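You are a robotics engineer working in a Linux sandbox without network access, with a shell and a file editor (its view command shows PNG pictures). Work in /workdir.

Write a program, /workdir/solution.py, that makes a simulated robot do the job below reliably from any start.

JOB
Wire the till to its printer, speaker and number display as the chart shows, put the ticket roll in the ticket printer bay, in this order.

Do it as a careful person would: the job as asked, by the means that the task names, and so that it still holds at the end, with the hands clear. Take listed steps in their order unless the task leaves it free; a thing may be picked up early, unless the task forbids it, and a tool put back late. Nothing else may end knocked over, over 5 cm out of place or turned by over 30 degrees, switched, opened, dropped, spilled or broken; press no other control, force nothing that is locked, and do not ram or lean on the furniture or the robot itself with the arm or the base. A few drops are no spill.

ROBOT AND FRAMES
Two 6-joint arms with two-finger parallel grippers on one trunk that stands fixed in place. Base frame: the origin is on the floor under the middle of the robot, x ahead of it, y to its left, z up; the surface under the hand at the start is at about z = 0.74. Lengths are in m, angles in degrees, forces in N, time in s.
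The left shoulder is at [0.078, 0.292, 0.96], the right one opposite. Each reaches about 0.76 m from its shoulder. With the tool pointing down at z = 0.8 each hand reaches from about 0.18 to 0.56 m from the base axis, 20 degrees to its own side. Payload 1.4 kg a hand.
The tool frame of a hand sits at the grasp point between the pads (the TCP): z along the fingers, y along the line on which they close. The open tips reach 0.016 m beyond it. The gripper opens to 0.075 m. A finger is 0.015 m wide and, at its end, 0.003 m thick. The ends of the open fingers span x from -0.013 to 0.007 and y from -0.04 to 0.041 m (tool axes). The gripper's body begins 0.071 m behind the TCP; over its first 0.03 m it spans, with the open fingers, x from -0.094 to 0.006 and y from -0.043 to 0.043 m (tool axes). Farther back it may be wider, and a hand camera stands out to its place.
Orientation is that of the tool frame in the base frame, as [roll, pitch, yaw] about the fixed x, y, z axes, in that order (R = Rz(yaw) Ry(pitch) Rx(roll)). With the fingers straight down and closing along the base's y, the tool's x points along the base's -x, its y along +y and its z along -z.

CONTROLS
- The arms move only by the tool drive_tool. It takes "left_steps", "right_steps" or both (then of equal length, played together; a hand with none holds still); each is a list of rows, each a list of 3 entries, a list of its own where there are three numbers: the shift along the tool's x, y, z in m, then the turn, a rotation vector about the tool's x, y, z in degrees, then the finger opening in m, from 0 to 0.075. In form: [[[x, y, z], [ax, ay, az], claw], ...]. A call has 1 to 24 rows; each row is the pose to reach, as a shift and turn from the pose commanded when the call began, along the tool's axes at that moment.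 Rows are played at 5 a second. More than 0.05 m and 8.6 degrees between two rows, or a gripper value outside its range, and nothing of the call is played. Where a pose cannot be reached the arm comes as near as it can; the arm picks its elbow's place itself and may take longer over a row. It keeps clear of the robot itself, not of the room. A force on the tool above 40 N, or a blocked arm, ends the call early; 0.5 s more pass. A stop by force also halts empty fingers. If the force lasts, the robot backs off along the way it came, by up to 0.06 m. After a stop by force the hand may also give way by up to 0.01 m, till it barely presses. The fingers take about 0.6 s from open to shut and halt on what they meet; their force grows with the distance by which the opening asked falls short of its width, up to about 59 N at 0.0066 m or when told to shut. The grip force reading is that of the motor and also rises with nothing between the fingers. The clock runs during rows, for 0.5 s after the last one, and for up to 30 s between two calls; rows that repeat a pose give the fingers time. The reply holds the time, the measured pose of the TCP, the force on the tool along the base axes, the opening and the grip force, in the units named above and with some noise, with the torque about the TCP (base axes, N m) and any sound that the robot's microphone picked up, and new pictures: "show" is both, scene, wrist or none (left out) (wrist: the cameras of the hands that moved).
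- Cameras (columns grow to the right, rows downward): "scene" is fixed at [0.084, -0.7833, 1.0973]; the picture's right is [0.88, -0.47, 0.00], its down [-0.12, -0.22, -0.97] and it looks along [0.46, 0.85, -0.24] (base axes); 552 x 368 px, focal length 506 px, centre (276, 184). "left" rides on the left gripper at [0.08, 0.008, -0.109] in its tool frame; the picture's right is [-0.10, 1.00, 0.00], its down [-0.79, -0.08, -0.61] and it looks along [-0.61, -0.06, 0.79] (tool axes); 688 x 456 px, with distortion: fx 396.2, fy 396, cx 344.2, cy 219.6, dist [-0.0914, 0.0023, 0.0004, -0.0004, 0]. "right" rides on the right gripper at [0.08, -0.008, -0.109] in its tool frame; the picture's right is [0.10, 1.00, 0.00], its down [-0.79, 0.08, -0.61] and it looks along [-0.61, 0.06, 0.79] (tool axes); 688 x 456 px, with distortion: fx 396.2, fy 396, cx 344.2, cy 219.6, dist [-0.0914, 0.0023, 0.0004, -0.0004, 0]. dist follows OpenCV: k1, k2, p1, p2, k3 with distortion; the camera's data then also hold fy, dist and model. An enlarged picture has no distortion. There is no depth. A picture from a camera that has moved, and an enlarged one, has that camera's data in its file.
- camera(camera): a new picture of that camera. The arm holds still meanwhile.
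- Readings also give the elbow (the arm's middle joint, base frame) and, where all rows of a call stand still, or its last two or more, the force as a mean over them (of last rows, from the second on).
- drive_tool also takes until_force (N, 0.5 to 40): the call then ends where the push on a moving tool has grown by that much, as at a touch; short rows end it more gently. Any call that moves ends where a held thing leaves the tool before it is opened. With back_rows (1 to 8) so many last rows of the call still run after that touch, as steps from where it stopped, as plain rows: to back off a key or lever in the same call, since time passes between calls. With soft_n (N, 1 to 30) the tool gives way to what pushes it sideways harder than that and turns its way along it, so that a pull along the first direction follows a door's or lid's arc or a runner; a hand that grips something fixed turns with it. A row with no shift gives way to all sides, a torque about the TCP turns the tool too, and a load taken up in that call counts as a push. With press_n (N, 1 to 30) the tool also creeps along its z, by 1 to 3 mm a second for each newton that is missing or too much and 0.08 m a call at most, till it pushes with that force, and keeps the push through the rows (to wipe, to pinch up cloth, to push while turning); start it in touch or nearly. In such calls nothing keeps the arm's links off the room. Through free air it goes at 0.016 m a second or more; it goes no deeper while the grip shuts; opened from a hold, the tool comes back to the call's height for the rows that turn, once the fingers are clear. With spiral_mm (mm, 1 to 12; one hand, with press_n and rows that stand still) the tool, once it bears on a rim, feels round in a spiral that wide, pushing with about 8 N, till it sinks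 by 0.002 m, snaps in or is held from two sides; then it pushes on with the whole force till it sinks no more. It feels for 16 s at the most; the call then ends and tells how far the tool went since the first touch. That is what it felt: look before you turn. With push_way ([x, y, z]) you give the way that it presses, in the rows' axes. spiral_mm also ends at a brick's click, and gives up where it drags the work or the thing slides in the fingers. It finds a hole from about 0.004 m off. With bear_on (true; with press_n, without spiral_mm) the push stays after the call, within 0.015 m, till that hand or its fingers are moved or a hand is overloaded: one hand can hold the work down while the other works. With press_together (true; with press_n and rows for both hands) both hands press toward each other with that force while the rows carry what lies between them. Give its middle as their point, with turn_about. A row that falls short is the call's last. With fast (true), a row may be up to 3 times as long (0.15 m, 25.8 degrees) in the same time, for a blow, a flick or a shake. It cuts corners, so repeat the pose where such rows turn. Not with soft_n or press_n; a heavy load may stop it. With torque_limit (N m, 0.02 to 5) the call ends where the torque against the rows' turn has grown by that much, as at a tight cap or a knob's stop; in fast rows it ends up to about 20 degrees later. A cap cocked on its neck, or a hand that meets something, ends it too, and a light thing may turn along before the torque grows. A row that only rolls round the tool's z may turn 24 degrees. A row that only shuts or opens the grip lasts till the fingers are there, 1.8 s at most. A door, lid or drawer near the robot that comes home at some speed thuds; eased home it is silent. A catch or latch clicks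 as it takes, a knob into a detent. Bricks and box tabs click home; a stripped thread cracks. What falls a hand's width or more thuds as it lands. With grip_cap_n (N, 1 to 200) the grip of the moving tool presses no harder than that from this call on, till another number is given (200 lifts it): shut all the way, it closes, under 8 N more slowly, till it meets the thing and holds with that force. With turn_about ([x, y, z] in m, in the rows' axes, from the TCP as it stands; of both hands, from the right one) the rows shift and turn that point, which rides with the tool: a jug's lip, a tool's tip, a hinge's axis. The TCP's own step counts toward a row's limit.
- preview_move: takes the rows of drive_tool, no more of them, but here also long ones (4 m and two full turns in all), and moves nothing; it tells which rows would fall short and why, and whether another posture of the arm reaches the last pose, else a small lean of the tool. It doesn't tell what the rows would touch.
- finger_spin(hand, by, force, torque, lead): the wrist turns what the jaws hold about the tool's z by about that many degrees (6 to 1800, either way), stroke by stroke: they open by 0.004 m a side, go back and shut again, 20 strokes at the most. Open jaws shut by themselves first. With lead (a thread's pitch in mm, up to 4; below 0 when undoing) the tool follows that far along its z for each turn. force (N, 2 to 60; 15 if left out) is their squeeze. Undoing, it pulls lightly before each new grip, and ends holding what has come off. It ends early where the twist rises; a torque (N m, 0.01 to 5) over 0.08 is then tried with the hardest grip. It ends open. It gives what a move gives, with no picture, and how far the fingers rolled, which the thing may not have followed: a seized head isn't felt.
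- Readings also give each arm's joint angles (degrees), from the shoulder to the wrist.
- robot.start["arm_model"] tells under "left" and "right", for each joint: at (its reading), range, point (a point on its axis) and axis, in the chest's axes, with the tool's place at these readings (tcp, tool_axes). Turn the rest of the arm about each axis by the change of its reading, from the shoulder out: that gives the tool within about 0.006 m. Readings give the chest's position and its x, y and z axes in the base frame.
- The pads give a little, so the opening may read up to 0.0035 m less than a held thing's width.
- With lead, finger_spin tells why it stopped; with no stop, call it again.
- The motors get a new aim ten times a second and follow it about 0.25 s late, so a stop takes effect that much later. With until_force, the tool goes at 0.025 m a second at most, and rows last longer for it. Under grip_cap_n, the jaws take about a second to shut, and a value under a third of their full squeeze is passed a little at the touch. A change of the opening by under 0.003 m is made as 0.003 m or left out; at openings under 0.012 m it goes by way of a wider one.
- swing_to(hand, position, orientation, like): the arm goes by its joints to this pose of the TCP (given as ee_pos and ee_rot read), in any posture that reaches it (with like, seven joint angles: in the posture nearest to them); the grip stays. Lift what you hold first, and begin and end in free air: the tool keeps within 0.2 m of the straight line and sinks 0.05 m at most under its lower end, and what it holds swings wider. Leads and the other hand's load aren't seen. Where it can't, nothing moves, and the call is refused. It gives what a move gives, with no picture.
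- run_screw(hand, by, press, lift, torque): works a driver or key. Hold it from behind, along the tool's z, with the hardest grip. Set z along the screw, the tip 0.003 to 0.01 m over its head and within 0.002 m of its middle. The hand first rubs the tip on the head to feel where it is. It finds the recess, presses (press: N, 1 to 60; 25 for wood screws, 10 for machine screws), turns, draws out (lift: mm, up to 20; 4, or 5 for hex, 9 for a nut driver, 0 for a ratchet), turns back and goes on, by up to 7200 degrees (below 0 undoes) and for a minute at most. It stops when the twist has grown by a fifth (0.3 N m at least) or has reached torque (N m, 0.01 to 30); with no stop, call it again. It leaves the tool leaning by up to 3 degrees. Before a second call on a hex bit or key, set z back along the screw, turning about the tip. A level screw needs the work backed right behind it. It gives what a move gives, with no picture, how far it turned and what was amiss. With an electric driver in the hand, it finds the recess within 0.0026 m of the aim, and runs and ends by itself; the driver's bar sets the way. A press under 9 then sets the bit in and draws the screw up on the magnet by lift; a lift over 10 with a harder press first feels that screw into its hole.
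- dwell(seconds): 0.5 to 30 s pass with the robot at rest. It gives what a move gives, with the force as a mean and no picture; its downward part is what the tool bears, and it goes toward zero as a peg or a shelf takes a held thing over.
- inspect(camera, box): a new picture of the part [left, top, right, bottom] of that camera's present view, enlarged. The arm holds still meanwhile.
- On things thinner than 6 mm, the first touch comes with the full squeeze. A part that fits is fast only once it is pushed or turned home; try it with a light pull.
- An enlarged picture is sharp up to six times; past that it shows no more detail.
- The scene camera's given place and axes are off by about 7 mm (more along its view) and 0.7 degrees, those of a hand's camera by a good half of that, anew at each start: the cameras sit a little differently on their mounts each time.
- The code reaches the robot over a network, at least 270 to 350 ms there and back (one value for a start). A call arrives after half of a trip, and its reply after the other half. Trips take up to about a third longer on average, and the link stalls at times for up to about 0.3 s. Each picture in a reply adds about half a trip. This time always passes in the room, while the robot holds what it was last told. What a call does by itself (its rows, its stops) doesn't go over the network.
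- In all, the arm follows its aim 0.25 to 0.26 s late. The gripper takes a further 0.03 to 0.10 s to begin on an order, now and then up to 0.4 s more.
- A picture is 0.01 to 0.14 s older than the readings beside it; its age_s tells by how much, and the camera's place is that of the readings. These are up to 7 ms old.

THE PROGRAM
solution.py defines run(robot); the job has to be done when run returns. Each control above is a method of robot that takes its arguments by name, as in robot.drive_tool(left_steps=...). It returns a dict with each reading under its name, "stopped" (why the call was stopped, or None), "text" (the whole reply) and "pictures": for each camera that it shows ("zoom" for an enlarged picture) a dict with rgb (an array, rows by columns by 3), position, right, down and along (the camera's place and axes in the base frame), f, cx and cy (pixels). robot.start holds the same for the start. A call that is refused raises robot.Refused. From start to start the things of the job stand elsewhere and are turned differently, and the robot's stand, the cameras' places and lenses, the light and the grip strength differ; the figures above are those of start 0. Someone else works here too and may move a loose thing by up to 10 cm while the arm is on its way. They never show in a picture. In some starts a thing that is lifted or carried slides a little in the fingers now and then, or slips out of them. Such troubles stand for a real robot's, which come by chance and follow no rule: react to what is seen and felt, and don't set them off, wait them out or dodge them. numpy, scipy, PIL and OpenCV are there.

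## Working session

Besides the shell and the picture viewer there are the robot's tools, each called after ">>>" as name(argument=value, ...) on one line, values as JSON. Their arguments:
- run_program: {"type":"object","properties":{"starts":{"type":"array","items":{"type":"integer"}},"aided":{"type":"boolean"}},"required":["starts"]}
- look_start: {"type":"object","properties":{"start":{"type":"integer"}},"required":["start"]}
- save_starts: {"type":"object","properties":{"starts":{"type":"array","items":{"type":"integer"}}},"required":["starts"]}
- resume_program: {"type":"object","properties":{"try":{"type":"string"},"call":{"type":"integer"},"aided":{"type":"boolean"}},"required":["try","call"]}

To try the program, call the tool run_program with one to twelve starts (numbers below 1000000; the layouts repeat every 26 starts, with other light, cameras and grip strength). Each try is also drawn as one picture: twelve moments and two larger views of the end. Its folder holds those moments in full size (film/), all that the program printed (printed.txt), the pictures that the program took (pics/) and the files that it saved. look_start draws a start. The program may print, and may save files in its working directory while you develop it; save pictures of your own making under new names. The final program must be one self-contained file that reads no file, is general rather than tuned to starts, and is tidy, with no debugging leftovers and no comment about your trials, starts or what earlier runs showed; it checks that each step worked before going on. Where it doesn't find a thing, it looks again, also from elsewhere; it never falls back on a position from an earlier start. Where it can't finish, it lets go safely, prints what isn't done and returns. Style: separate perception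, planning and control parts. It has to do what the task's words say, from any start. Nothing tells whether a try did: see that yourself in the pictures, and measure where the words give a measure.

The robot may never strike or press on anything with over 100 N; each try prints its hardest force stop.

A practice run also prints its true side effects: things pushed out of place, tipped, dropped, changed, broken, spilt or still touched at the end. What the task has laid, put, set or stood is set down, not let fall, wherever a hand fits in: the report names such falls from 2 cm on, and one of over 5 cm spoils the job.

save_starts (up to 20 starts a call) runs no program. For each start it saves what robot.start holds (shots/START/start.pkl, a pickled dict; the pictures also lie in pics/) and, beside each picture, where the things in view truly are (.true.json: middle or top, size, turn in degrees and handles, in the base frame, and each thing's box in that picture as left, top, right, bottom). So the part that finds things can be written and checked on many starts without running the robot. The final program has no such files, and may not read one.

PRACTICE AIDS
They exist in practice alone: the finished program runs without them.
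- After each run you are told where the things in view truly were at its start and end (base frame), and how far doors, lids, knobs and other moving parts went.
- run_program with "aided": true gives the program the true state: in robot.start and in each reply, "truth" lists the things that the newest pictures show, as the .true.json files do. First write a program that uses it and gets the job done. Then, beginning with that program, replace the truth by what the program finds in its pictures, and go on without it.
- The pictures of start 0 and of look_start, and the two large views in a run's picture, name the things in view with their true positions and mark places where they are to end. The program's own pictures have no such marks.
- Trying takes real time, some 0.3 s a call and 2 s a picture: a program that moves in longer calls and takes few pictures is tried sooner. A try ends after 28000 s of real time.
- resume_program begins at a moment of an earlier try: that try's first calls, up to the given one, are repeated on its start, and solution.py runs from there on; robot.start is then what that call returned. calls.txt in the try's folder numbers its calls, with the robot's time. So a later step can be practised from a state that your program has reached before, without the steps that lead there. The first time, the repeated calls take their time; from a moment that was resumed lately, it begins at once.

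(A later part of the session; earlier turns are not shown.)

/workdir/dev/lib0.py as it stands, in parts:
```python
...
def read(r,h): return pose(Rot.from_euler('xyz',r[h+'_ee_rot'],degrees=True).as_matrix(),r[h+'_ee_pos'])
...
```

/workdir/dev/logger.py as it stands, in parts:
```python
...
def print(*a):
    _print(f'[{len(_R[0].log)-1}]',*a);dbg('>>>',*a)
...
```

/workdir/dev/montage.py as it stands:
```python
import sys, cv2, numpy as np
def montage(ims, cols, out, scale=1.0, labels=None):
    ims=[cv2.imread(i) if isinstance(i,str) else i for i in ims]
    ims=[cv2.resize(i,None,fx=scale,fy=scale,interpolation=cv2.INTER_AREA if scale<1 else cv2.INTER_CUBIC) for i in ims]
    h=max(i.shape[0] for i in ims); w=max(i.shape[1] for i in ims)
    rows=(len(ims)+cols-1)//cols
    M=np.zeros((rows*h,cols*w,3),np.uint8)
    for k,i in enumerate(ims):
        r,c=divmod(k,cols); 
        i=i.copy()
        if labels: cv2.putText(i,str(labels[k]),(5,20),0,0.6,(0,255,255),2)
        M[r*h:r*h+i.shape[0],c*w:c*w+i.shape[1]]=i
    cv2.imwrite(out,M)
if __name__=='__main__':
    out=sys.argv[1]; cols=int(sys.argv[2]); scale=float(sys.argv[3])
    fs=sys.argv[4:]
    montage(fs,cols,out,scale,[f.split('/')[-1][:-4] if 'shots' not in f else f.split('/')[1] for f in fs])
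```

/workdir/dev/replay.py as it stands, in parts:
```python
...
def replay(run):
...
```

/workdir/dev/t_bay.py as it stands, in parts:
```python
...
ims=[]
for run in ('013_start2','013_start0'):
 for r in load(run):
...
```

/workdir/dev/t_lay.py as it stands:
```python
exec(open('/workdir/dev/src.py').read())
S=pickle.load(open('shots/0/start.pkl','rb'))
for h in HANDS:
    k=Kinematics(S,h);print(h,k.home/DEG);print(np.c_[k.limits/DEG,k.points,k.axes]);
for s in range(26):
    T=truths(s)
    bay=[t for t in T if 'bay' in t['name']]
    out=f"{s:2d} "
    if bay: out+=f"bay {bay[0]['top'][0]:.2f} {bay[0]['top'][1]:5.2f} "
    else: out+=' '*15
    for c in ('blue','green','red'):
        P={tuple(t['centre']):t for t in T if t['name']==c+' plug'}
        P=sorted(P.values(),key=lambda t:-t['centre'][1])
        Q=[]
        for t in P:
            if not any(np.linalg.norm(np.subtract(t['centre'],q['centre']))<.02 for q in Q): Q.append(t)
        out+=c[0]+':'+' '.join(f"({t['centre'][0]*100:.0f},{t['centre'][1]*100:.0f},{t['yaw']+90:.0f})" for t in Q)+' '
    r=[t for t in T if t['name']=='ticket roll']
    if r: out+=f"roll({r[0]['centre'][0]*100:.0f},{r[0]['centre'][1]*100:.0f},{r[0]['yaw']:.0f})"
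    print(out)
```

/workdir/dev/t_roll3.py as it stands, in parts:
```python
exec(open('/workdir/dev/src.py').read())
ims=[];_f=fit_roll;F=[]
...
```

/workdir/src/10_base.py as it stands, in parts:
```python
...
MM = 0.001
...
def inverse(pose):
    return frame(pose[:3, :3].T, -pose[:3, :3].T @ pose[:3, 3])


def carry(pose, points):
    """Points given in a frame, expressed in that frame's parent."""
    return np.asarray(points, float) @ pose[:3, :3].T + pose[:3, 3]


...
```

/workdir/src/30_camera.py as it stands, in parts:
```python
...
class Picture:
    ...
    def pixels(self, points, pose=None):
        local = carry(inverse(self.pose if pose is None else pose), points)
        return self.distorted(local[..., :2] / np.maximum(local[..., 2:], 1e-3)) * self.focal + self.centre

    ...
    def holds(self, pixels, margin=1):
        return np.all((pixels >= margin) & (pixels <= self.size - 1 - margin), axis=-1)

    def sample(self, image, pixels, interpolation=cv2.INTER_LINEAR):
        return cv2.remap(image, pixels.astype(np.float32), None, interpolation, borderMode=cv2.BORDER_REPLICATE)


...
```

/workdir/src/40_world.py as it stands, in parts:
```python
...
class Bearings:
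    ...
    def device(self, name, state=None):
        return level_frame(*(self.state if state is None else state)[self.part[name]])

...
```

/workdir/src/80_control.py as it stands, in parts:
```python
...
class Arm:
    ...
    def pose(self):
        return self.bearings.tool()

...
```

```bash
cd /workdir && cat src/86_loading.py src/90_job.py dev/logger.py dev/src.py dev/build.sh dev/x4.py; python dev/t_lay.py
```

```text
class Loading:
    """One hand's work on the ticket roll."""

    def __init__(self, arm):
        self.arm, self.planner, self.bearings = arm, arm.planner, arm.bearings
        self.held = None

    def holding(self):
        return self.arm.opening == 0 and -5 * MM < self.arm.reading("width") - ROLL_WIDTH < 2 * MM

    def pick(self, roll):
        """Closes in on the roll by sight, grips it and lifts it."""
        arm = self.arm
        arm.set_fingers(OPEN)
        poses = self.planner.roll_grips(roll)
        pose = next((p for p in poses if arm.way_to(nudged(p, BACK_OFF), then=[p])), None)
        if pose is None:
            raise Trouble(f"the {arm.hand} hand cannot take the roll")
        grip = inverse(roll) @ pose
        arm.go(nudged(pose, BACK_OFF))
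        for share in (0.4, 0.0, 0.0, None):
            roll = roll_near(arm.look(), roll)
            if roll is None:
                raise Trouble("the roll is not between the fingers")
            roll = levelled(roll)
            if share is None or np.linalg.norm(gap(arm.pose, roll @ grip)[:3]) < 2.5 * MM:
                break
            arm.follow([nudged(roll @ grip, share * BACK_OFF)], 0.02)
        self.held = carry(inverse(arm.pose), roll[:3, 3]) * (1, 0, 1)
        arm.set_fingers(0.0)
        if not self.holding():
            raise Trouble("the fingers did not close on the roll's sides")
        arm.cargo = ROLL_RIMS + self.held
        arm.follow([shifted(arm.pose, 0.025 * UP)], 0.01)

    def sight(self):
        """Looks at where the roll sits in the fingers."""
        arm = self.arm
        picture = arm.look()
        if not self.holding():
            raise Trouble("the roll has left the fingers")
        roll = roll_near(picture, arm.pose @ frame(None, self.held), HELD_ROLL_SPREAD, (arm.pose, arm.reading("width")))
        if roll is not None:
            self.held = carry(inverse(arm.pose), roll[:3, 3]) * (1, 0, 1)

    def hand_at(self, tilt, place):
        """The hand's pose with the roll at this place in the frame of its seat."""
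        return self.bearings.seat() @ frame(tool_axes(0, tilt), place) @ frame(None, -self.held)

    def height(self):
        """How far the roll is above its seat."""
        return carry(self.arm.pose, self.held)[2] - self.bearings.seat()[2, 3]

    def lower(self):
        """Takes the roll to the bay and sets it down there, feeling for the gap if it meets a wall."""
        arm, over, inside = self.arm, BAY_DEPTH + 0.012, BAY_DEPTH - 0.012
        tilt = next((t for t in self.planner.loading_tilts()
                     if arm.way_to(self.hand_at(t, (0, 0, over)), then=[self.hand_at(t, (0, 0, 0))])), None)
        if tilt is None:
            raise Trouble(f"the {arm.hand} hand cannot reach the bay")
        arm.go(self.hand_at(tilt, (0, 0, over)), 0.025)
        self.sight()
        for side in np.array([0, 3.5, -3.5, 7, -7]) * MM:
            arm.follow([self.hand_at(tilt, (0, side, over - 6 * MM)), self.hand_at(tilt, (0, side, inside))], 0.006)
            if self.height() < inside + 5 * MM:
                break
        arm.follow([self.hand_at(tilt, (0, side / 2, -2 * MM))], 0.005)
        if self.height() > 8 * MM:
            raise Trouble("the roll does not go down into the bay")
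        self.release()

    def release(self):
        self.arm.set_fingers(0.062)
        self.held, self.arm.cargo = None, np.zeros((0, 3))
        self.arm.follow([shifted(nudged(self.arm.pose, 0.6 * BACK_OFF), 0.015 * UP)], 0.015)

    def seated(self):
        """Whether the roll is seen to stand in the bay."""
        seat = self.bearings.seat()
        roll = roll_near(self.arm.look(), seat)
        return roll is not None and np.linalg.norm(gap(seat, roll) * (1, 1, 1, 0.03, 0.03, 0.03)) < 0.01

    def let_go(self):
        """After trouble: puts the roll down on the table if it is still held, and lifts the hand."""
        arm = self.arm
        if self.held is not None and self.holding():
            arm.follow([shifted(arm.pose, UP * max(BAY_DEPTH + 0.02 - self.height(), 0))], 0.015)
            seat = self.bearings.seat()
            for back, side in itertools.product((0.15, 0.08, 0.22), (0.14, 0.22)):
                pose = self.hand_at(20 * DEG, (-back, side, TABLE_Z + ROLL_RADIUS - seat[2, 3]))
                if arm.way_to(shifted(pose, HOVER * UP), then=[pose]):
                    arm.go(shifted(pose, HOVER * UP), 0.025)
                    arm.follow([pose], 0.008)
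                    break
        self.release()


# ======================================================================================
# The job
# ======================================================================================

def survey(picture, lead, planner):
    """The lead's loose plugs in a picture. Also notes where all the leads lie."""
    planner.bench.clutter = {each: lead_points(picture, each) for each in LEADS}
    plugged = [picture.pixels(carry(planner.bearings.socket(port), lead.middle))
               for port in planner.bench.filled if port.lead == lead]
    return [plug for plug in lying_plugs(picture, lead, planner.bearings)
            if all(np.linalg.norm(picture.pixels(carry(plug, lead.middle)) - pixel) > 12 for pixel in plugged)]


class Job:
    def __init__(self, robot):
        row, _ = find_row([Picture(data) for data in robot.start["pictures"].values()])
        self.bench = Bench()
        self.arms = [Arm(robot, hand, row, self.bench) for hand in HANDS]

    def use(self, arm):
        """Readies an arm for work: it learns what the other has seen, and the other makes room."""
        for other in self.arms:
            if other is not arm:
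                arm.bearings.learn_from(other.bearings)
                other.park()
        return arm

    def arms_for(self, port):
        """The arms that can plug into a port, the one that faces it best first."""
        def skew(arm):
            socket = arm.bearings.socket(port)
            return abs(wrapped(heading_of(socket) - arm.planner.azimuth(socket[:3, 3])))

        arms = sorted(self.arms, key=skew)
        return [arm for arm in arms if any(arm.planner.plugging_tilts(port))] or arms

    def find_plugs(self, ports):
        """As many loose plugs of a lead as it has open ports, or those that can be found."""
        lead, plugs = ports[0].lead, []
        places = ((0.14, 0), (0.24, 0), (0.06, 0), (0.14, 0.15), (0.14, -0.15), (0.32, 0.1), (0.32, -0.1))
        for (back, side), port in itertools.product(places, ports):
            arm = self.use(self.arms_for(port)[0])
            picture = arm.look_at(carry(arm.bearings.socket(port), (-back, side, -SOCKET_V * MM)), 0.33)
            for plug in survey(picture, lead, arm.planner) if picture else []:
                plugs = [p for p in plugs if np.linalg.norm(p[:3, 3] - plug[:3, 3]) > 0.04] + [plug]
            if len(plugs) >= len(ports):
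                break
        if not plugs:
            raise Trouble(f"no loose {lead.colour} plug is to be seen")
        return plugs

    def pair_up(self, ports, plugs):
        """The port to fill next and its plug, such that the lead is neither crossed nor dragged."""
        def distance(port, plug):
            return np.linalg.norm(self.arms[0].bearings.socket(port)[:3, 3] - plug[:3, 3])

        if min(len(ports), len(plugs)) < 2:
            return min(itertools.product(ports, plugs), key=lambda pair: distance(*pair))
        plugs = min(itertools.permutations(plugs, 2), key=lambda two: np.hypot(*map(distance, ports, two)))
        first = int(distance(ports[1], plugs[0]) < distance(ports[0], plugs[1]))
        return ports[first], plugs[first]

    def wire(self, lead):
        """Plugs in both ends of a lead. Tells whether both are home."""
        failures = 0
        while failures < 8:
            ports = [Port(device, lead) for device in ("till", lead.device)]
            ports = [port for port in ports if port not in self.bench.filled]
            if not ports:
                return True
            work = None
            try:
                port, plug = self.pair_up(ports, self.find_plugs(ports))
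                arms = self.arms_for(port)
                work = Plugging(self.use(arms[failures // 3 % len(arms)]), port)
                work.arm.study(port)
                work.plug_in(plug)
                print(f"Plugged {port}.")
            except Trouble as trouble:
                print(f"Trying again, as {trouble}.")
                failures += 1
                if work:
                    work.let_go()
        return False

    def roll_arm(self):
        return min(self.arms, key=lambda arm: (not any(arm.planner.loading_tilts()), arm.hand != "left"))

    def find_roll(self):
        """Looks for the roll, first where it was last seen, and notes its pose."""
        arm = self.use(self.roll_arm())
        known = [] if self.bench.roll is None else [self.bench.roll[:3, 3]]
        places = [carry(arm.bearings.device("printer"), (-back, side, ROLL_RADIUS))
                  for side in (0.14, -0.1, 0.35, -0.35) for back in (0.08, 0.18, -0.02, 0.28)]
        for target, distance in [(place, 0.25) for place in known] + [(place, 0.34) for place in places]:
            picture = arm.look_at(target, distance)
            roll = standing_roll(picture, arm.bearings) if picture else None
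            if roll is not None:
                self.bench.roll = roll
                return roll
        raise Trouble("the roll is not to be seen")

    def load_roll(self):
        """Puts the roll in the bay. Tells whether it stands there."""
        for _ in range(5):
            work = Loading(self.use(self.roll_arm()))
            try:
                if "printer" not in work.bearings.studied:
                    work.arm.study(Port("printer", LEADS[0]))
                roll = self.find_roll()
                self.bench.roll = None
                work.pick(roll)
                work.lower()
                if work.seated():
                    print("The roll stands in the bay.")
                    return True
            except Trouble as trouble:
                print(f"Trying again, as {trouble}.")
                work.let_go()
        return False


def run(robot):
    job = Job(robot)
    job.find_roll()
    for lead in LEADS:
        job.wire(lead)
    job.load_roll()
    for arm in job.arms:
        arm.park()

import pickle,os,time,traceback
np.set_printoptions(suppress=True,linewidth=200,precision=1)
U=np.array([MM]*3+[DEG]*3)
_dbg=open('debug.txt','w');_R=[None];_print=print
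def dbg(*a):
    _print(f'[{len(_R[0].log)-1 if _R[0] else 0}]',*a,file=_dbg,flush=True)
def print(*a):
    _print(f'[{len(_R[0].log)-1}]',*a);dbg('>>>',*a)
class Logged:
    def __init__(s,robot):
        s.robot=robot;s.start=robot.start;s.Refused=robot.Refused;s.log=[robot.start];_R[0]=s;s.truth=robot.start.get('truth')
    def __getattr__(s,name):
        f=getattr(s.robot,name)
        def call(**kw):
            t0=time.time();r=f(**kw);q=dict(r);q['call']=(name,kw);q['wall']=time.time()-t0
            q['pictures']={c:dict(d,rgb=cv2.imencode('.jpg',d['rgb'],[1,97,cv2.IMWRITE_JPEG_SAMPLING_FACTOR,cv2.IMWRITE_JPEG_SAMPLING_FACTOR_444])[1]) for c,d in (r.get('pictures') or {}).items()}
            s.log.append(q)
            if r.get('pictures'): s.truth=r.get('truth')
            t=[l for l in r['text'].split('\n') if l.startswith('heard')]
            if t or r.get('stopped'): dbg('   !',t,r.get('stopped'))
            return r
        return call
    def save(s): pickle.dump(s.log,open('log.pkl','wb'))
def bgr(P): return np.ascontiguousarray(P.rgb[...,::-1].astype(np.uint8))
def dots(im,px,col=(0,255,255),r=1):
    for p in px:
        if np.abs(p).max()<5000: cv2.circle(im,(int(round(p[0]*16)),int(round(p[1]*16))),int(r*16),col,-1,cv2.LINE_AA,4)
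def draw_plug(im,P,lead,pose,col=(0,255,255),r=1):
    pts,_=plug_outline(lead,carry(inverse(pose),P.pose[:3,3]))
    dots(im,P.pixels(carry(pose,pts)),col,r)
    dots(im,P.pixels(carry(pose,[[lead.tip,0,0]])),(255,0,255),2*r)
_last=[None,None]
def snap(P,lead=None,poses=(),pts=None,r=1):
    if _last[0] is not P: _last[:]=[P,bgr(P)];P.no=len(_R[0].log)-1
    im=_last[1]
    dots(im,[m[2] for m in getattr(P,'marks',[])],(0,255,0),1.5)
    for pose in poses: draw_plug(im,P,lead,pose,r=r)
    if pts is not None: dots(im,P.pixels(pts),r=r)
    cv2.imwrite(f'v{P.no:04d}.jpg',im,[1,88])
def hook(owner,name):
    def deco(g):
        d=globals() if owner is None else None
        f=d[name] if d else getattr(owner,name)
        def w(*a,**k): return g(f,*a,**k)
        if d: d[name]=w
        else: setattr(owner,name,w)
    return deco
def xyh(p): return '(%.0f,%.0f,%.1f,h%.0f)'%(*p[:3,3]*1000,heading_of(p)/DEG)
def true_plug(lead,near):
    T=[t for t in (_R[0].truth or []) if t['name']==lead.colour+' plug']
    if not T: return ''
    t=min(T,key=lambda t:np.linalg.norm(t['centre']-near));return f"true {t['centre']} {t['yaw']} {t['tilt']}"
@hook(Arm,'take_in')
def _(f,s,data):
    t=time.process_time();P=f(s,data);snap(P)
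    dbg(f'  pic {s.hand[0]}',{d:sum(m[0]==d for m in P.marks) for d in DEVICES if any(m[0]==d for m in P.marks)},'%.1fs'%(time.process_time()-t));return P
@hook(None,'lying_plugs')
def _(f,P,lead,B):
    r=f(P,lead,B);snap(P,lead,r,r=0.6);dbg('  lying',lead.colour,[xyh(p) for p in r]);return r
@hook(None,'fit_plug')
def _(f,P,lead,pose,spread,*a,**k):
    r=f(P,lead,pose,spread,*a,**k)
    if spread is NEAR_SPREAD: snap(P,lead,[r[0]]);dbg('  near',xyh(r[0]),'%.2f'%r[1],true_plug(lead,r[0][:3,3]))
    P.share=r[1];return r
@hook(None,'held_plug')
def _(f,P,lead,tool,held,w):
    P.args=(lead.colour,P.pose,tool,held,w);_R[0].log[-1]['held_args']=P.args
    r=f(P,lead,tool,held,w);snap(P,lead,[tool@(held if r is None else r)])
    dbg('  held',None if r is None else gap(held,r)/U,'%.2f'%P.share);return r
@hook(Bearings,'glimpse')
def _(f,s,P,*a):
    r=f(s,P,*a);snap(P)
    if not r: dbg('  glimpse failed')
    return r
@hook(Plugging,'sight')
def _(f,s,wide):
    f(s,wide);dbg(' SIGHT',gap(s.socket,s.arm.pose@s.held@frame(None,s.lead.point))/U,true_plug(s.lead,s.arm.pose[:3,3]))
@hook(Plugging,'push')
def _(f,s,depth,force,asides=((0,0),),**k):
    try: return f(s,depth,force,asides,**k)
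    finally: dbg(' PUSH %.0f %.0fN'%(depth/MM,force),np.array(asides[-1])/MM,len(asides),'->',gap(s.socket,s.arm.pose@s.held@frame(None,s.lead.point))/U,'f',np.array(s.arm.reply.get(s.arm.hand+'_mean force',s.arm.reading('force'))))
@hook(Plugging,'pick')
def _(f,s,plug,grip):
    dbg('PICK',s.arm.hand,s.port,xyh(plug),'tilt %.0f'%(np.arcsin(grip[0,2])/DEG))
    try: f(s,plug,grip)
    finally:
        if s.held is not None: dbg(' picked w',s.arm.reading('width'),gap(inverse(grip),s.held)/U)
@hook(Plugging,'relay')
def _(f,s,plug):
    dbg('RELAY');r=f(s,plug);dbg(' laid',xyh(r));return r
@hook(Arm,'study')
def _(f,s,port):
    dbg('STUDY',s.hand,port);f(s,port);B=s.bearings
    dbg(' device',xyh(B.device(port.device)),'off',B.state[B.part['offset']]/DEG,'mount',B.state[B.part['mount']]/U)
def true_roll():
    return [(t['centre'],t['yaw'],t['tilt']) for t in (_R[0].truth or []) if t['name']=='ticket roll']
@hook(None,'standing_roll')
def _(f,P,B):
    r=f(P,B)
    if r is not None: snap(P,pts=carry(r,roll_outline(P,r)[0]))
    dbg('  standing',None if r is None else xyh(r),true_roll());return r
@hook(None,'fit_roll')
def _(f,P,*a,**k):
    r=f(P,*a,**k);P.fit=r;return r
@hook(None,'roll_near')
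def _(f,P,pose,*a,**k):
    r=f(P,pose,*a,**k);q,sh=P.fit;snap(P,pts=carry(q,roll_outline(P,q)[0]))
    dbg('  roll near',xyh(q),gap(pose,q)/U,'%.2f'%sh,true_roll());return r
@hook(Loading,'height')
def _(f,s):
    dbg('  roll at',carry(inverse(s.bearings.seat())@s.arm.pose,s.held)/MM,'held',s.held/MM,'w',s.arm.reading('width'),'f',s.arm.reading('force'),'tilt %.0f'%(np.arccos(-s.arm.pose[2,2])/DEG));return f(s)
@hook(None,'run')
def _(f,robot):
    robot=Logged(robot);t=time.time()
    try: f(robot)
    except Exception: dbg(traceback.format_exc());raise
    finally: robot.save();print('real time %.0f cpu %.0f'%(time.time()-t,time.process_time()))
import os
os.environ['OMP_NUM_THREADS']='1';os.environ['OPENBLAS_NUM_THREADS']='1'
import glob,sys,pickle,time,json
sys.path.insert(0,'/workdir/dev')
from montage import montage
for _f in sorted(glob.glob('/workdir/src/*.py')): exec(compile(open(_f).read(),_f,'exec'))
np.set_printoptions(suppress=True,linewidth=200,precision=2)
U=np.array([MM]*3+[DEG]*3)
def rtool(r,h): return frame(Rotation.from_euler('xyz',r[h+'_ee_rot'],degrees=True).as_matrix(),r[h+'_ee_pos'])
def truths(s):
    L={}
    for ss in (s%26,s%26+26):
      if ss<40:
       for c in ['scene','left','right']:
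        for t in json.load(open(f'/workdir/shots/{ss}/pics/000_{c}.true.json'))['things']: L[(t['name'],str(t.get('centre')))]=t
    return list(L.values())
exec(open('/workdir/dev/replay.py').read())
#!/bin/bash
# usage: build.sh [tail.py]
cd /workdir; cat src/*.py $@ > solution.py; python -m py_compile solution.py && wc -l solution.py
def run(robot):
    robot=Logged(robot)
    try:
        job=Job(robot);job.find_roll();job.load_roll();job.arms[0].park()
    except Exception: dbg(traceback.format_exc());raise
    finally: robot.save()
left [23.77  3.36 95.42 80.94 90.12 23.66]
[[-148.    173.      0.06    0.3     0.92    0.      0.     -1.  ]
 [ -88.    118.      0.08    0.29    0.96    0.4     0.92    0.  ]
 [   2.    175.      0.09    0.29    1.22    0.4     0.92    0.  ]
 [ -88.     88.      0.32    0.18    1.25    0.4     0.92    0.  ]
 [   2.    178.      0.36    0.17    1.17    0.92   -0.4     0.  ]
 [-118.    118.      0.32    0.18    1.14   -0.01    0.      1.  ]]
right [-20.98   5.57  93.62  80.95  90.46 -20.86]
[[-148.    173.      0.06   -0.3     0.92    0.      0.      1.  ]
 [ -88.    118.      0.08   -0.31    0.96    0.36    0.93    0.  ]
 [   2.    175.      0.1    -0.32    1.22    0.36    0.93    0.  ]
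 [ -88.     88.      0.34   -0.41    1.24    0.36    0.93    0.  ]
 [   2.    178.      0.37   -0.42    1.17   -0.93    0.36    0.  ]
 [-118.    118.      0.34   -0.41    1.13   -0.01   -0.01   -1.  ]]
 0 bay 0.58  0.31 b:(46,30,-12) (43,14,-12) g:(42,-1,-25) (36,-13,-24) r:(45,7,4) (48,-28,3) roll(44,46,-27)
 1 bay 0.58  0.21 b:(51,32,-15) (46,15,-15) g:(42,-3,5) (44,-16,5) r:(34,2,-4) (32,-32,-3) roll(50,44,15)
 2 bay 0.53  0.31 b:(41,36,-11) (38,19,-10) g:(37,-7,28) (43,-18,28) r:(40,2,3) (42,-32,3) roll(45,44,132)
 3 bay 0.53  0.06 b:(41,4,-6) (39,-12,-6) g:(35,-18,29) (41,-29,28) r:(42,-20,-7) (36,-54,-10) roll(33,22,-68)
 4 bay 0.53  0.26 b:(44,30,-6) (42,13,-6) g:(40,-7,13) (43,-20,13) r:(43,-0,-3) (42,-35,-3) roll(44,45,-103)
 5 bay 0.58  0.36 b:(42,31,24) (48,15,24) g:(46,4,-20) (42,-8,-20) r:(34,10,4) (37,-24,4) roll(44,48,52)
 6 bay 0.58  0.21 b:(48,14,-20) (42,-2,-20) g:(44,-14,-31) (37,-25,-31) r:(45,-8,-8) (41,-42,-8) roll(49,34,85)
 7 bay 0.53  0.16 b:(40,19,-15) (36,3,-15) g:(32,-16,20) (37,-28,20) r:(42,-11,-3) (40,-45,-3) roll(50,42,102)
 8 bay 0.58  0.36 b:(43,41,5) (44,24,5) g:(44,1,10) (47,-11,10) r:(40,12,7) (45,-22,7) roll(44,48,158)
 9 bay 0.58  0.21 b:(42,18,16) (47,2,16) g:(43,-13,8) (45,-26,8) r:(41,-3,5) (44,-37,5) roll(45,29,7)
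10 bay 0.53  0.16 b:(43,17,-17) (38,1,-17) g:(24,-8,40) (32,-19,40) r:(39,-9,-8) (35,-43,-8) roll(31,41,13)
11 bay 0.58  0.36 b:(42,31,13) (45,14,13) g:(40,4,16) (44,-8,16) r:(39,14,12) (45,-20,10) roll(55,47,-10)
12 bay 0.58  0.11 b:(48,15,-3) (47,-2,-3) g:(40,-21,-4) (39,-34,-4) r:(36,-8,7) (40,-43,7) roll(41,35,-29)
13 bay 0.53  0.16 b:(42,11,-17) (37,-6,-17) g:(42,-19,-6) (40,-32,-6) r:(41,-14,3) (43,-49,3) roll(28,21,-27)
14 bay 0.53  0.31 b:(39,36,-7) (37,19,-7) g:(32,-3,36) (40,-14,36) r:(37,6,-6) (34,-28,-6) roll(47,43,59)
15 bay 0.53  0.41 b:(40,36,-24) (33,20,-24) g:(41,16,13) (44,4,13) r:(40,11,6) (43,-23,5) roll(38,65,-125)
16 bay 0.53  0.16 b:(34,9,29) (42,-6,30) g:(29,-21,39) (37,-31,39) r:(42,-10,-18) (32,-44,-16) roll(44,33,90)
17 bay 0.53  0.16 b:(44,17,-13) (40,1,-13) g:(42,-25,-7) (41,-38,-7) r:(30,-10,18) (41,-43,18) roll(40,28,-106)
18 bay 0.58  0.21 b:(42,16,-1) (42,-1,-1) g:(37,-10,8) (38,-23,8) r:(42,-6,4) (44,-40,4) roll(53,47,26)
19 bay 0.58  0.31 b:(49,24,-32) (40,10,-32) g:(40,1,-4) (39,-12,-4) r:(38,5,2) (39,-30,2) roll(38,40,80)
20 bay 0.53  0.26 b:(34,20,22) (40,4,22) g:(33,2,-6) (31,-11,-6) r:(41,-4,4) (43,-39,4) roll(53,42,134)
21 bay 0.53  0.16 b:(35,13,16) (40,-3,16) g:(36,-15,9) (37,-27,15) r:(43,-8,3) (40,-42,-8) roll(50,33,2)
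22 bay 0.70 -0.05 b:(57,4,-22) (51,-12,-21) g:(42,-10,-20) (38,-22,-20) r:(48,-17,-27) roll(67,9,0)
23 bay 0.58  0.11 b:(49,5,-32) (40,-9,-31) g:(41,-21,-12) (39,-33,-12) r:(34,-19,21) (47,-51,21) roll(36,33,-65)
24 bay 0.58  0.46 b:(42,49,6) (44,32,6) g:(44,15,8) (46,2,8) r:(34,24,22) (47,-8,23) roll(48,39,151)
25 bay 0.53  0.36 b:(36,29,16) (41,13,16) g:(30,12,-2) (29,-1,-2) r:(34,5,13) (42,-29,13) roll(48,55,58)
```

```bash
cd /workdir && cut -c1-170 runs/014_start13/debug.txt | head -60; ls runs/014_start13 | head -80 | tr '\n' ' '; cat dev/replay.py
```

```text
[0]   pic l {} 0.8s
[0]   pic r {} 0.8s
[5]   pic l {} 0.4s
[5]   standing None [([0.276, 0.21, 0.773], -27.0, 2)]
[8]   pic l {} 0.5s
[8]   standing (289,199,778.9,h71) [([0.276, 0.21, 0.773], -27.0, 2)]
[8] STUDY left the blue lead into the printer
[11]   pic l {'printer': 8} 0.8s
[14]   pic l {'till': 11, 'printer': 8} 0.7s
[14]  device (488,181,740.0,h2) off [ 0.  -0.6  0.1  0.8  4.  -4.8] mount [ 5.2  3.2 -5.   0.4 -0.1 -0.8]
[17]   pic l {} 0.2s
[17]   standing (274,226,773.5,h66) [([0.276, 0.21, 0.773], -27.0, 2)]
[21]   pic l {} 0.1s
[21]   roll near (277,226,773.6,h66) [ 1.8 -2.1  0.1  0.1 -0.  -0.4] 0.75 [([0.276, 0.21, 0.773], -27.0, 2)]
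[23]   pic l {} 0.1s
[23]   roll near (278,226,773.1,h66) [ 0.3 -0.7 -0.5 -0.  -0.  -0. ] 0.74 [([0.276, 0.21, 0.773], -27.0, 2)]
[25]   pic l {} 0.1s
[25]   roll near (278,226,773.3,h66) [-0.3 -0.1  0.2  0.2  0.   0.3] 0.62 [([0.276, 0.21, 0.773], -27.0, 2)]
[33]   pic l {} 0.0s
[33]   roll near (534,183,885.3,h-177) [-0.   0.3 -0.3  0.  -0.  -0.2] 0.77 [([0.533, 0.166, 0.883], -91.0, 4)]
[34]   roll at [-0.9  0.6 20. ] held [ 0.9  0.  20.4] w 0.0435 f [-3.2, 0.5, 12.5] tilt 25
[35]   roll at [-0.7  3.7 18.9] held [ 0.9  0.  20.4] w 0.0435 f [-2.0, -0.5, 17.7] tilt 25
[36]   roll at [ 0.7  1.9 17.1] held [ 0.9  0.  20.4] w 0.0435 f [-6.4, 0.3, 24.3] tilt 26
[37]   roll at [ 1.4  3.3 12.6] held [ 0.9  0.  20.4] w 0.0435 f [-6.8, 0.2, 27.5] tilt 25
[38]   roll at [19.1  2.   5.8] held [ 0.9  0.  20.4] w 0.0435 f [-5.5, 0.5, 27.8] tilt 29
[41]   pic l {'printer': 8} 0.1s
[41]   roll near (529,182,849.4,h-1) [-6.1 -0.6  0.4 -3.2  0.  -3.7] 0.30 [([0.525, 0.166, 0.864], -89.0, 28)]
[45]   pic l {} 0.1s
[45]   standing None [([0.505, 0.178, 0.869], -109.0, 55)]
[48]   pic l {} 0.2s
[48]   standing None [([0.505, 0.178, 0.869], -109.0, 55)]
[51]   pic l {} 0.1s
[51]   standing None [([0.505, 0.178, 0.869], -109.0, 55)]
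[54]   pic l {} 0.4s
[54]   standing None [([0.505, 0.178, 0.869], -109.0, 55)]
[57]   pic l {} 0.2s
[57]   standing None [([0.505, 0.178, 0.869], -109.0, 55)]
[60]   pic l {} 0.3s
[60]   standing None [([0.505, 0.178, 0.869], -109.0, 55)]
[63]   pic l {} 0.1s
[63]   standing None [([0.505, 0.178, 0.869], -109.0, 55)]
[66]   pic l {} 0.7s
[66]   standing (642,106,774.8,h7) [([0.505, 0.178, 0.869], -109.0, 55)]
[66] >>> Trying again, as the left hand cannot take the roll.
[72]   pic l {} 0.1s
[72]   standing None [([0.505, 0.178, 0.869], -109.0, 55)]
[75]   pic l {} 0.2s
[75]   standing None [([0.505, 0.178, 0.869], -109.0, 55)]
[78]   pic l {} 0.1s
[78]   standing None [([0.505, 0.178, 0.869], -109.0, 55)]
[81]   pic l {} 0.4s
[81]   standing None [([0.505, 0.178, 0.869], -109.0, 55)]
[84]   pic l {} 0.2s
[84]   standing None [([0.505, 0.178, 0.869], -109.0, 55)]
[87]   pic l {} 0.4s
[87]   standing None [([0.505, 0.178, 0.869], -109.0, 55)]
[90]   pic l {} 0.1s
[90]   standing None [([0.505, 0.178, 0.869], -109.0, 55)]
[93]   pic l {} 0.7s
[93]   standing (645,105,772.2,h7) [([0.505, 0.178, 0.869], -109.0, 55)]
calls.txt debug.txt film film.png log.pkl pics printed.txt solution.py v0000.jpg v0005.jpg v0008.jpg v0011.jpg v0014.jpg v0017.jpg v0021.jpg v0023.jpg v0025.jpg v0033.jpg v0041.jpg v0045.jpg v0048.jpg v0051.jpg v0054.jpg v0057.jpg v0060.jpg v0063.jpg v0066.jpg v0072.jpg v0075.jpg v0078.jpg v0081.jpg v0084.jpg v0087.jpg v0090.jpg v0093.jpg v0099.jpg v0102.jpg v0106.jpg v0112.jpg v0115.jpg v0119.jpg def load(run):
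  L=pickle.load(open(f'/workdir/runs/{run}/log.pkl','rb'))
  for r in L:
    for d in (r.get('pictures') or {}).values():
      if d['rgb'].ndim<3: d['rgb']=cv2.imdecode(d['rgb'],1)
  return L
def replay(run):
  L=load(run)
  kin={h:Kinematics(L[0],h) for h in HANDS}
  pics=[Picture(L[0]['pictures'][c]) for c in ('scene','left','right')]
  row,sc=find_row(pics); B={h:Bearings(kin[h],row) for h in HANDS}
  for i,r in enumerate(L):
    if 'left_ee_pos' in r:
      for h in HANDS: B[h].note_reading(rtool(r,h),np.radians(r[h+'_joint angles'])[kin[h].moving])
      last=r
    for c,d in r.get('pictures',{}).items():
      if c=='scene' or (c=='zoom' and r.get('tag')=='side'): continue
      h=c if c!='zoom' else min(HANDS,key=lambda h:np.linalg.norm(np.subtract(last[h+'_ee_pos'],d['position'])))
      P=Picture(d)
      B[h].learn_from(B['left' if h=='right' else 'right'])
      seen=P.marks=B[h].observe(P,last[h+'_width'])
      yield i,r,c,h,P,B,seen
def bgr(P): return np.ascontiguousarray(P.rgb[...,::-1].astype(np.uint8))
def dots(im,px,col=(0,255,255),r=1):
    for p in px: cv2.circle(im,(int(round(p[0]*16)),int(round(p[1]*16))),int(r*16),col,-1,cv2.LINE_AA,4)
def draw_plug(im,P,lead,pose,col=(0,255,255),r=1):
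    pts,_=plug_outline(lead,carry(inverse(pose),P.pose[:3,3]))
    dots(im,P.pixels(carry(pose,pts)),col,r)
    dots(im,P.pixels(carry(pose,[[lead.tip,0,0]])),(255,0,255),2*r)
def dump(W):
  for k,v in W.part.items():
    if k=='play' or (k in DEVICES and k not in W.found): continue
    sc=U if k=='mount' else (np.array([MM,MM,DEG]) if k in DEVICES else DEG)
    print('  ',k,W.state[v]/sc,np.sqrt(np.diag(W.covariance))[v]/sc)
```

```bash
cd /workdir && python dev/montage.py dev/m0.png 3 0.8 runs/014_start13/v0014.jpg runs/014_start13/v0033.jpg runs/014_start13/v0041.jpg runs/014_start0/v003[0-9].jpg runs/014_start0/v004*.jpg 2>&1 | tail -2; ls runs/014_start0/*.jpg | tr '\n' ' '
```

```text
cv2.error: OpenCV(4.12.0) /io/opencv/modules/imgproc/src/resize.cpp:4208: error: (-215:Assertion failed) !ssize.empty() in function 'resize'

runs/014_start0/v0000.jpg runs/014_start0/v0003.jpg runs/014_start0/v0006.jpg runs/014_start0/v0009.jpg runs/014_start0/v0012.jpg runs/014_start0/v0016.jpg runs/014_start0/v0018.jpg runs/014_start0/v0020.jpg runs/014_start0/v0026.jpg runs/014_start0/v0031.jpg 
```

View /workdir/dev/m0.png

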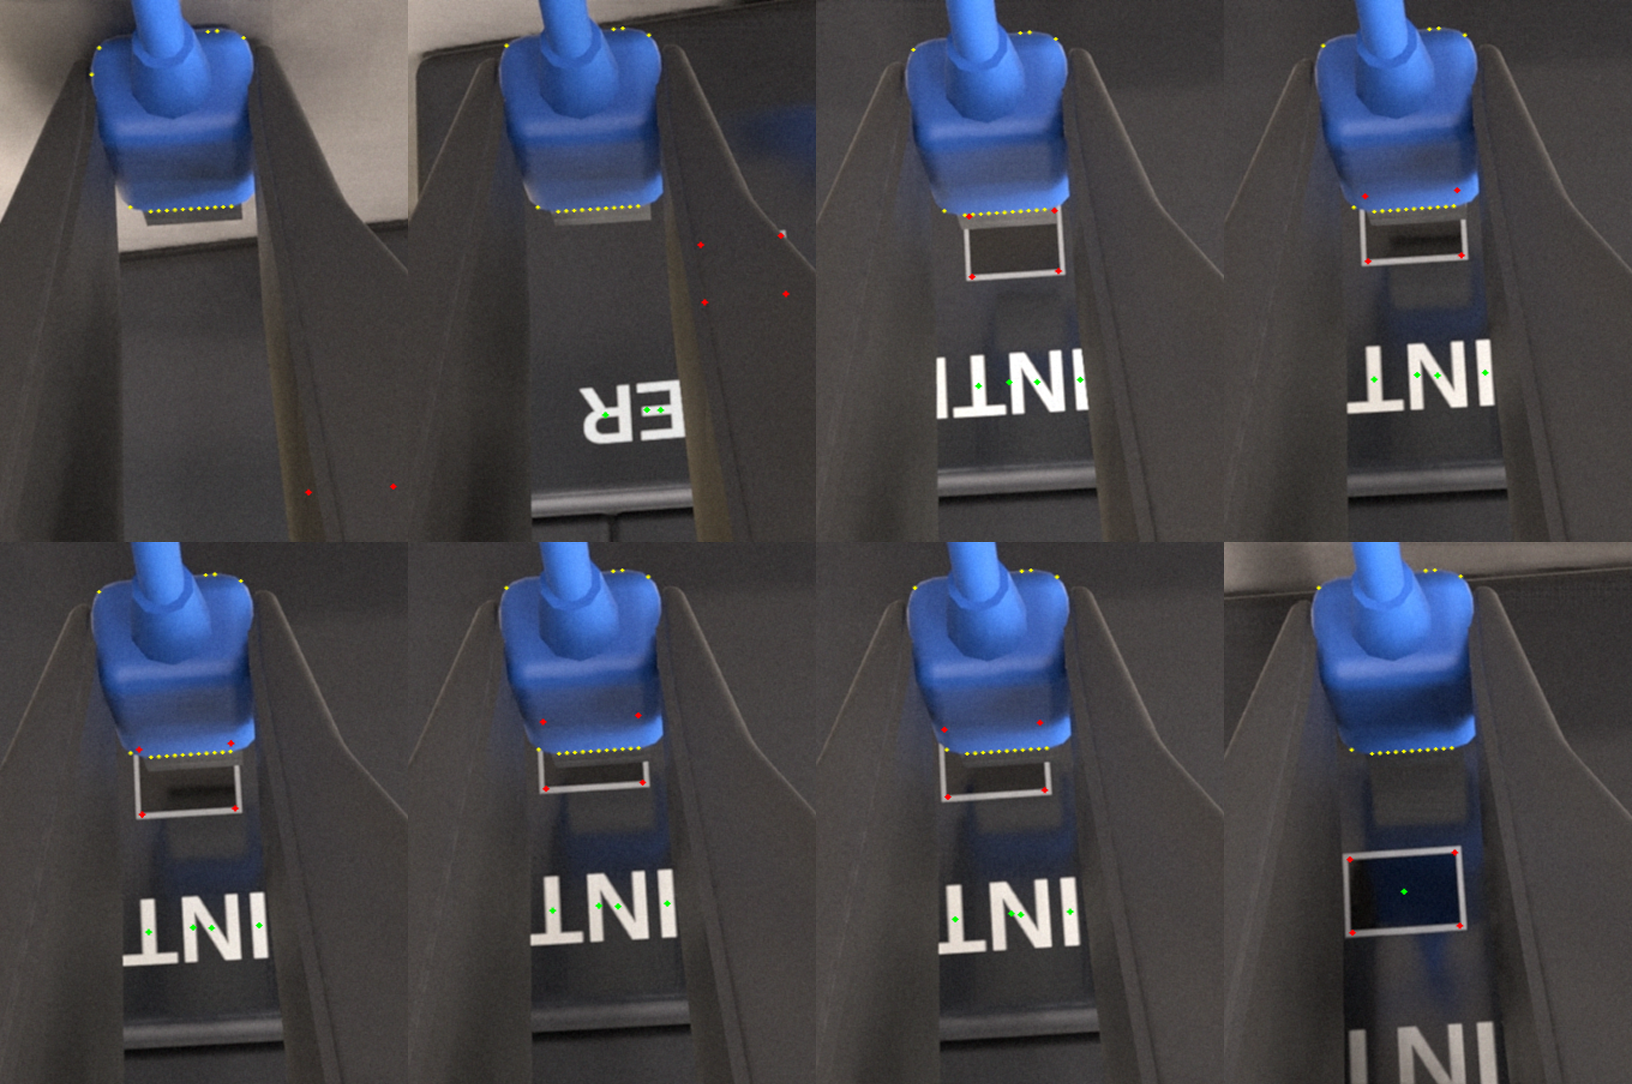

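```bash
cd /workdir && python dev/montage.py dev/m0.png 3 0.75 runs/014_start13/v0014.jpg runs/014_start13/v0033.jpg runs/014_start13/v0041.jpg runs/014_start0/v0009.jpg runs/014_start0/v0026.jpg runs/014_start0/v0031.jpg
```

```text
(no output)
```

View /workdir/dev/m0.png

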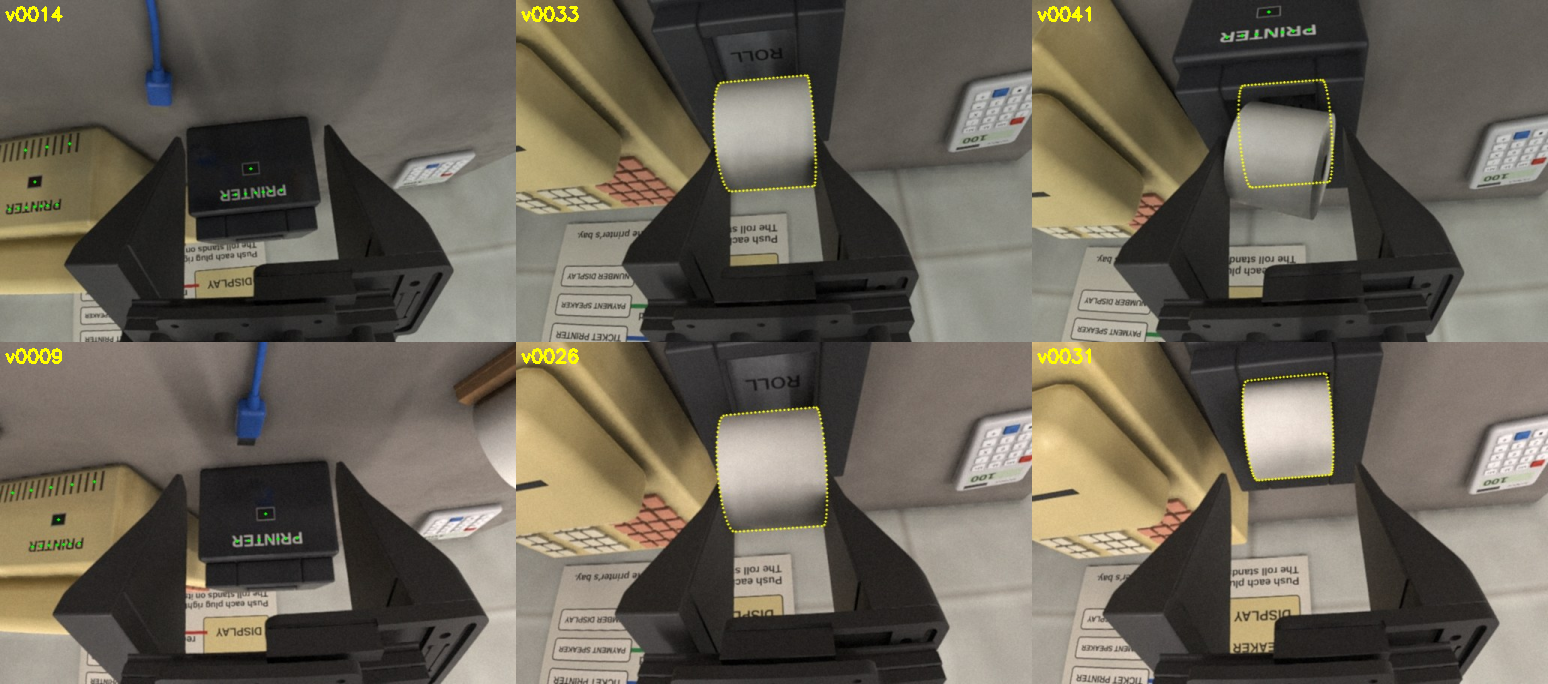

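```bash
cd /workdir && cat > dev/t_bay2.py <<'E'
exec(open('/workdir/dev/src.py').read())
ims=[]
for run in ['013_start0','013_start2','014_start0','014_start13','014_start15','014_start24']:
  for i,r,c,h,P,B,seen in replay(run):
    if h!='left' or 'printer' not in B[h].found: continue
    D=B[h].device('printer'); eye=carry(inverse(D),P.pose[:3,3])
    mid=carry(D,(0.05,0,0.08))
    if not P.holds(P.pixels(mid)) or eye[2]<0.16 or np.linalg.norm(eye-(0.05,0,0.08))>0.3: continue
    g=np.stack(np.meshgrid(np.arange(-40,40,0.2),np.arange(40,-40,-0.2)),-1)
    pts=np.stack([0.05+g[...,1]*MM,-g[...,0]*MM,np.full(g.shape[:2],0.08)],-1)
    im=P.sample(P.rgb,P.pixels(carry(D,pts)),cv2.INTER_CUBIC)
    im=np.clip(im*2.2,0,255).astype(np.uint8)[...,::-1].copy()
    cv2.line(im,(200,0),(200,30),(0,255,255));cv2.line(im,(0,200),(30,200),(0,255,255));cv2.line(im,(200,370),(200,400),(0,255,255));cv2.line(im,(370,200),(400,200),(0,255,255))
    cv2.putText(im,f'{run[2:]} {i}',(5,20),0,0.6,(0,255,0));ims.append(im);print(run,i,eye*1000,len(seen))
ims=ims[:16]
while len(ims)%4: ims.append(ims[0]*0)
cv2.imwrite('/workdir/dev/m0.png',np.vstack([np.hstack(ims[k:k+4]) for k in range(0,len(ims),4)]))
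E
python dev/t_bay2.py
```

```text
013_start0 3 [-211.84    9.43  195.61] 8
013_start0 9 [-84.29   6.75 223.45] 0
013_start2 9 [-78.07   8.08 304.44] 0
013_start2 12 [-92.7    9.58 225.76] 0
013_start2 15 [-34.4  -57.25 258.65] 0
013_start2 18 [-21.67  71.93 259.75] 0
013_start2 21 [-52.32   8.61 267.73] 0
013_start2 24 [-52.56   8.21 226.74] 0
013_start2 30 [-152.33  141.53  230.96] 8
014_start0 6 [-212.7    13.73  195.15] 8
014_start0 26 [-75.08   6.34 230.11] 0
014_start0 31 [-87.93   7.17 231.8 ] 0
014_start13 33 [-86.73  10.73 233.15] 0
014_start13 41 [-100.16   21.89  211.36] 8
014_start15 11 [-182.66   32.78  197.4 ] 8
014_start15 31 [-86.2    9.21 229.04] 0
014_start15 36 [-95.99   7.41 232.33] 11
014_start24 8 [-212.38   18.05  196.47] 8
014_start24 14 [-173.71  -65.88  264.09] 7
014_start24 18 [-132.56 -185.03  179.81] 0
014_start24 28 [-82.57  10.16 235.9 ] 0
014_start24 33 [-91.37   8.01 239.51] 0
```

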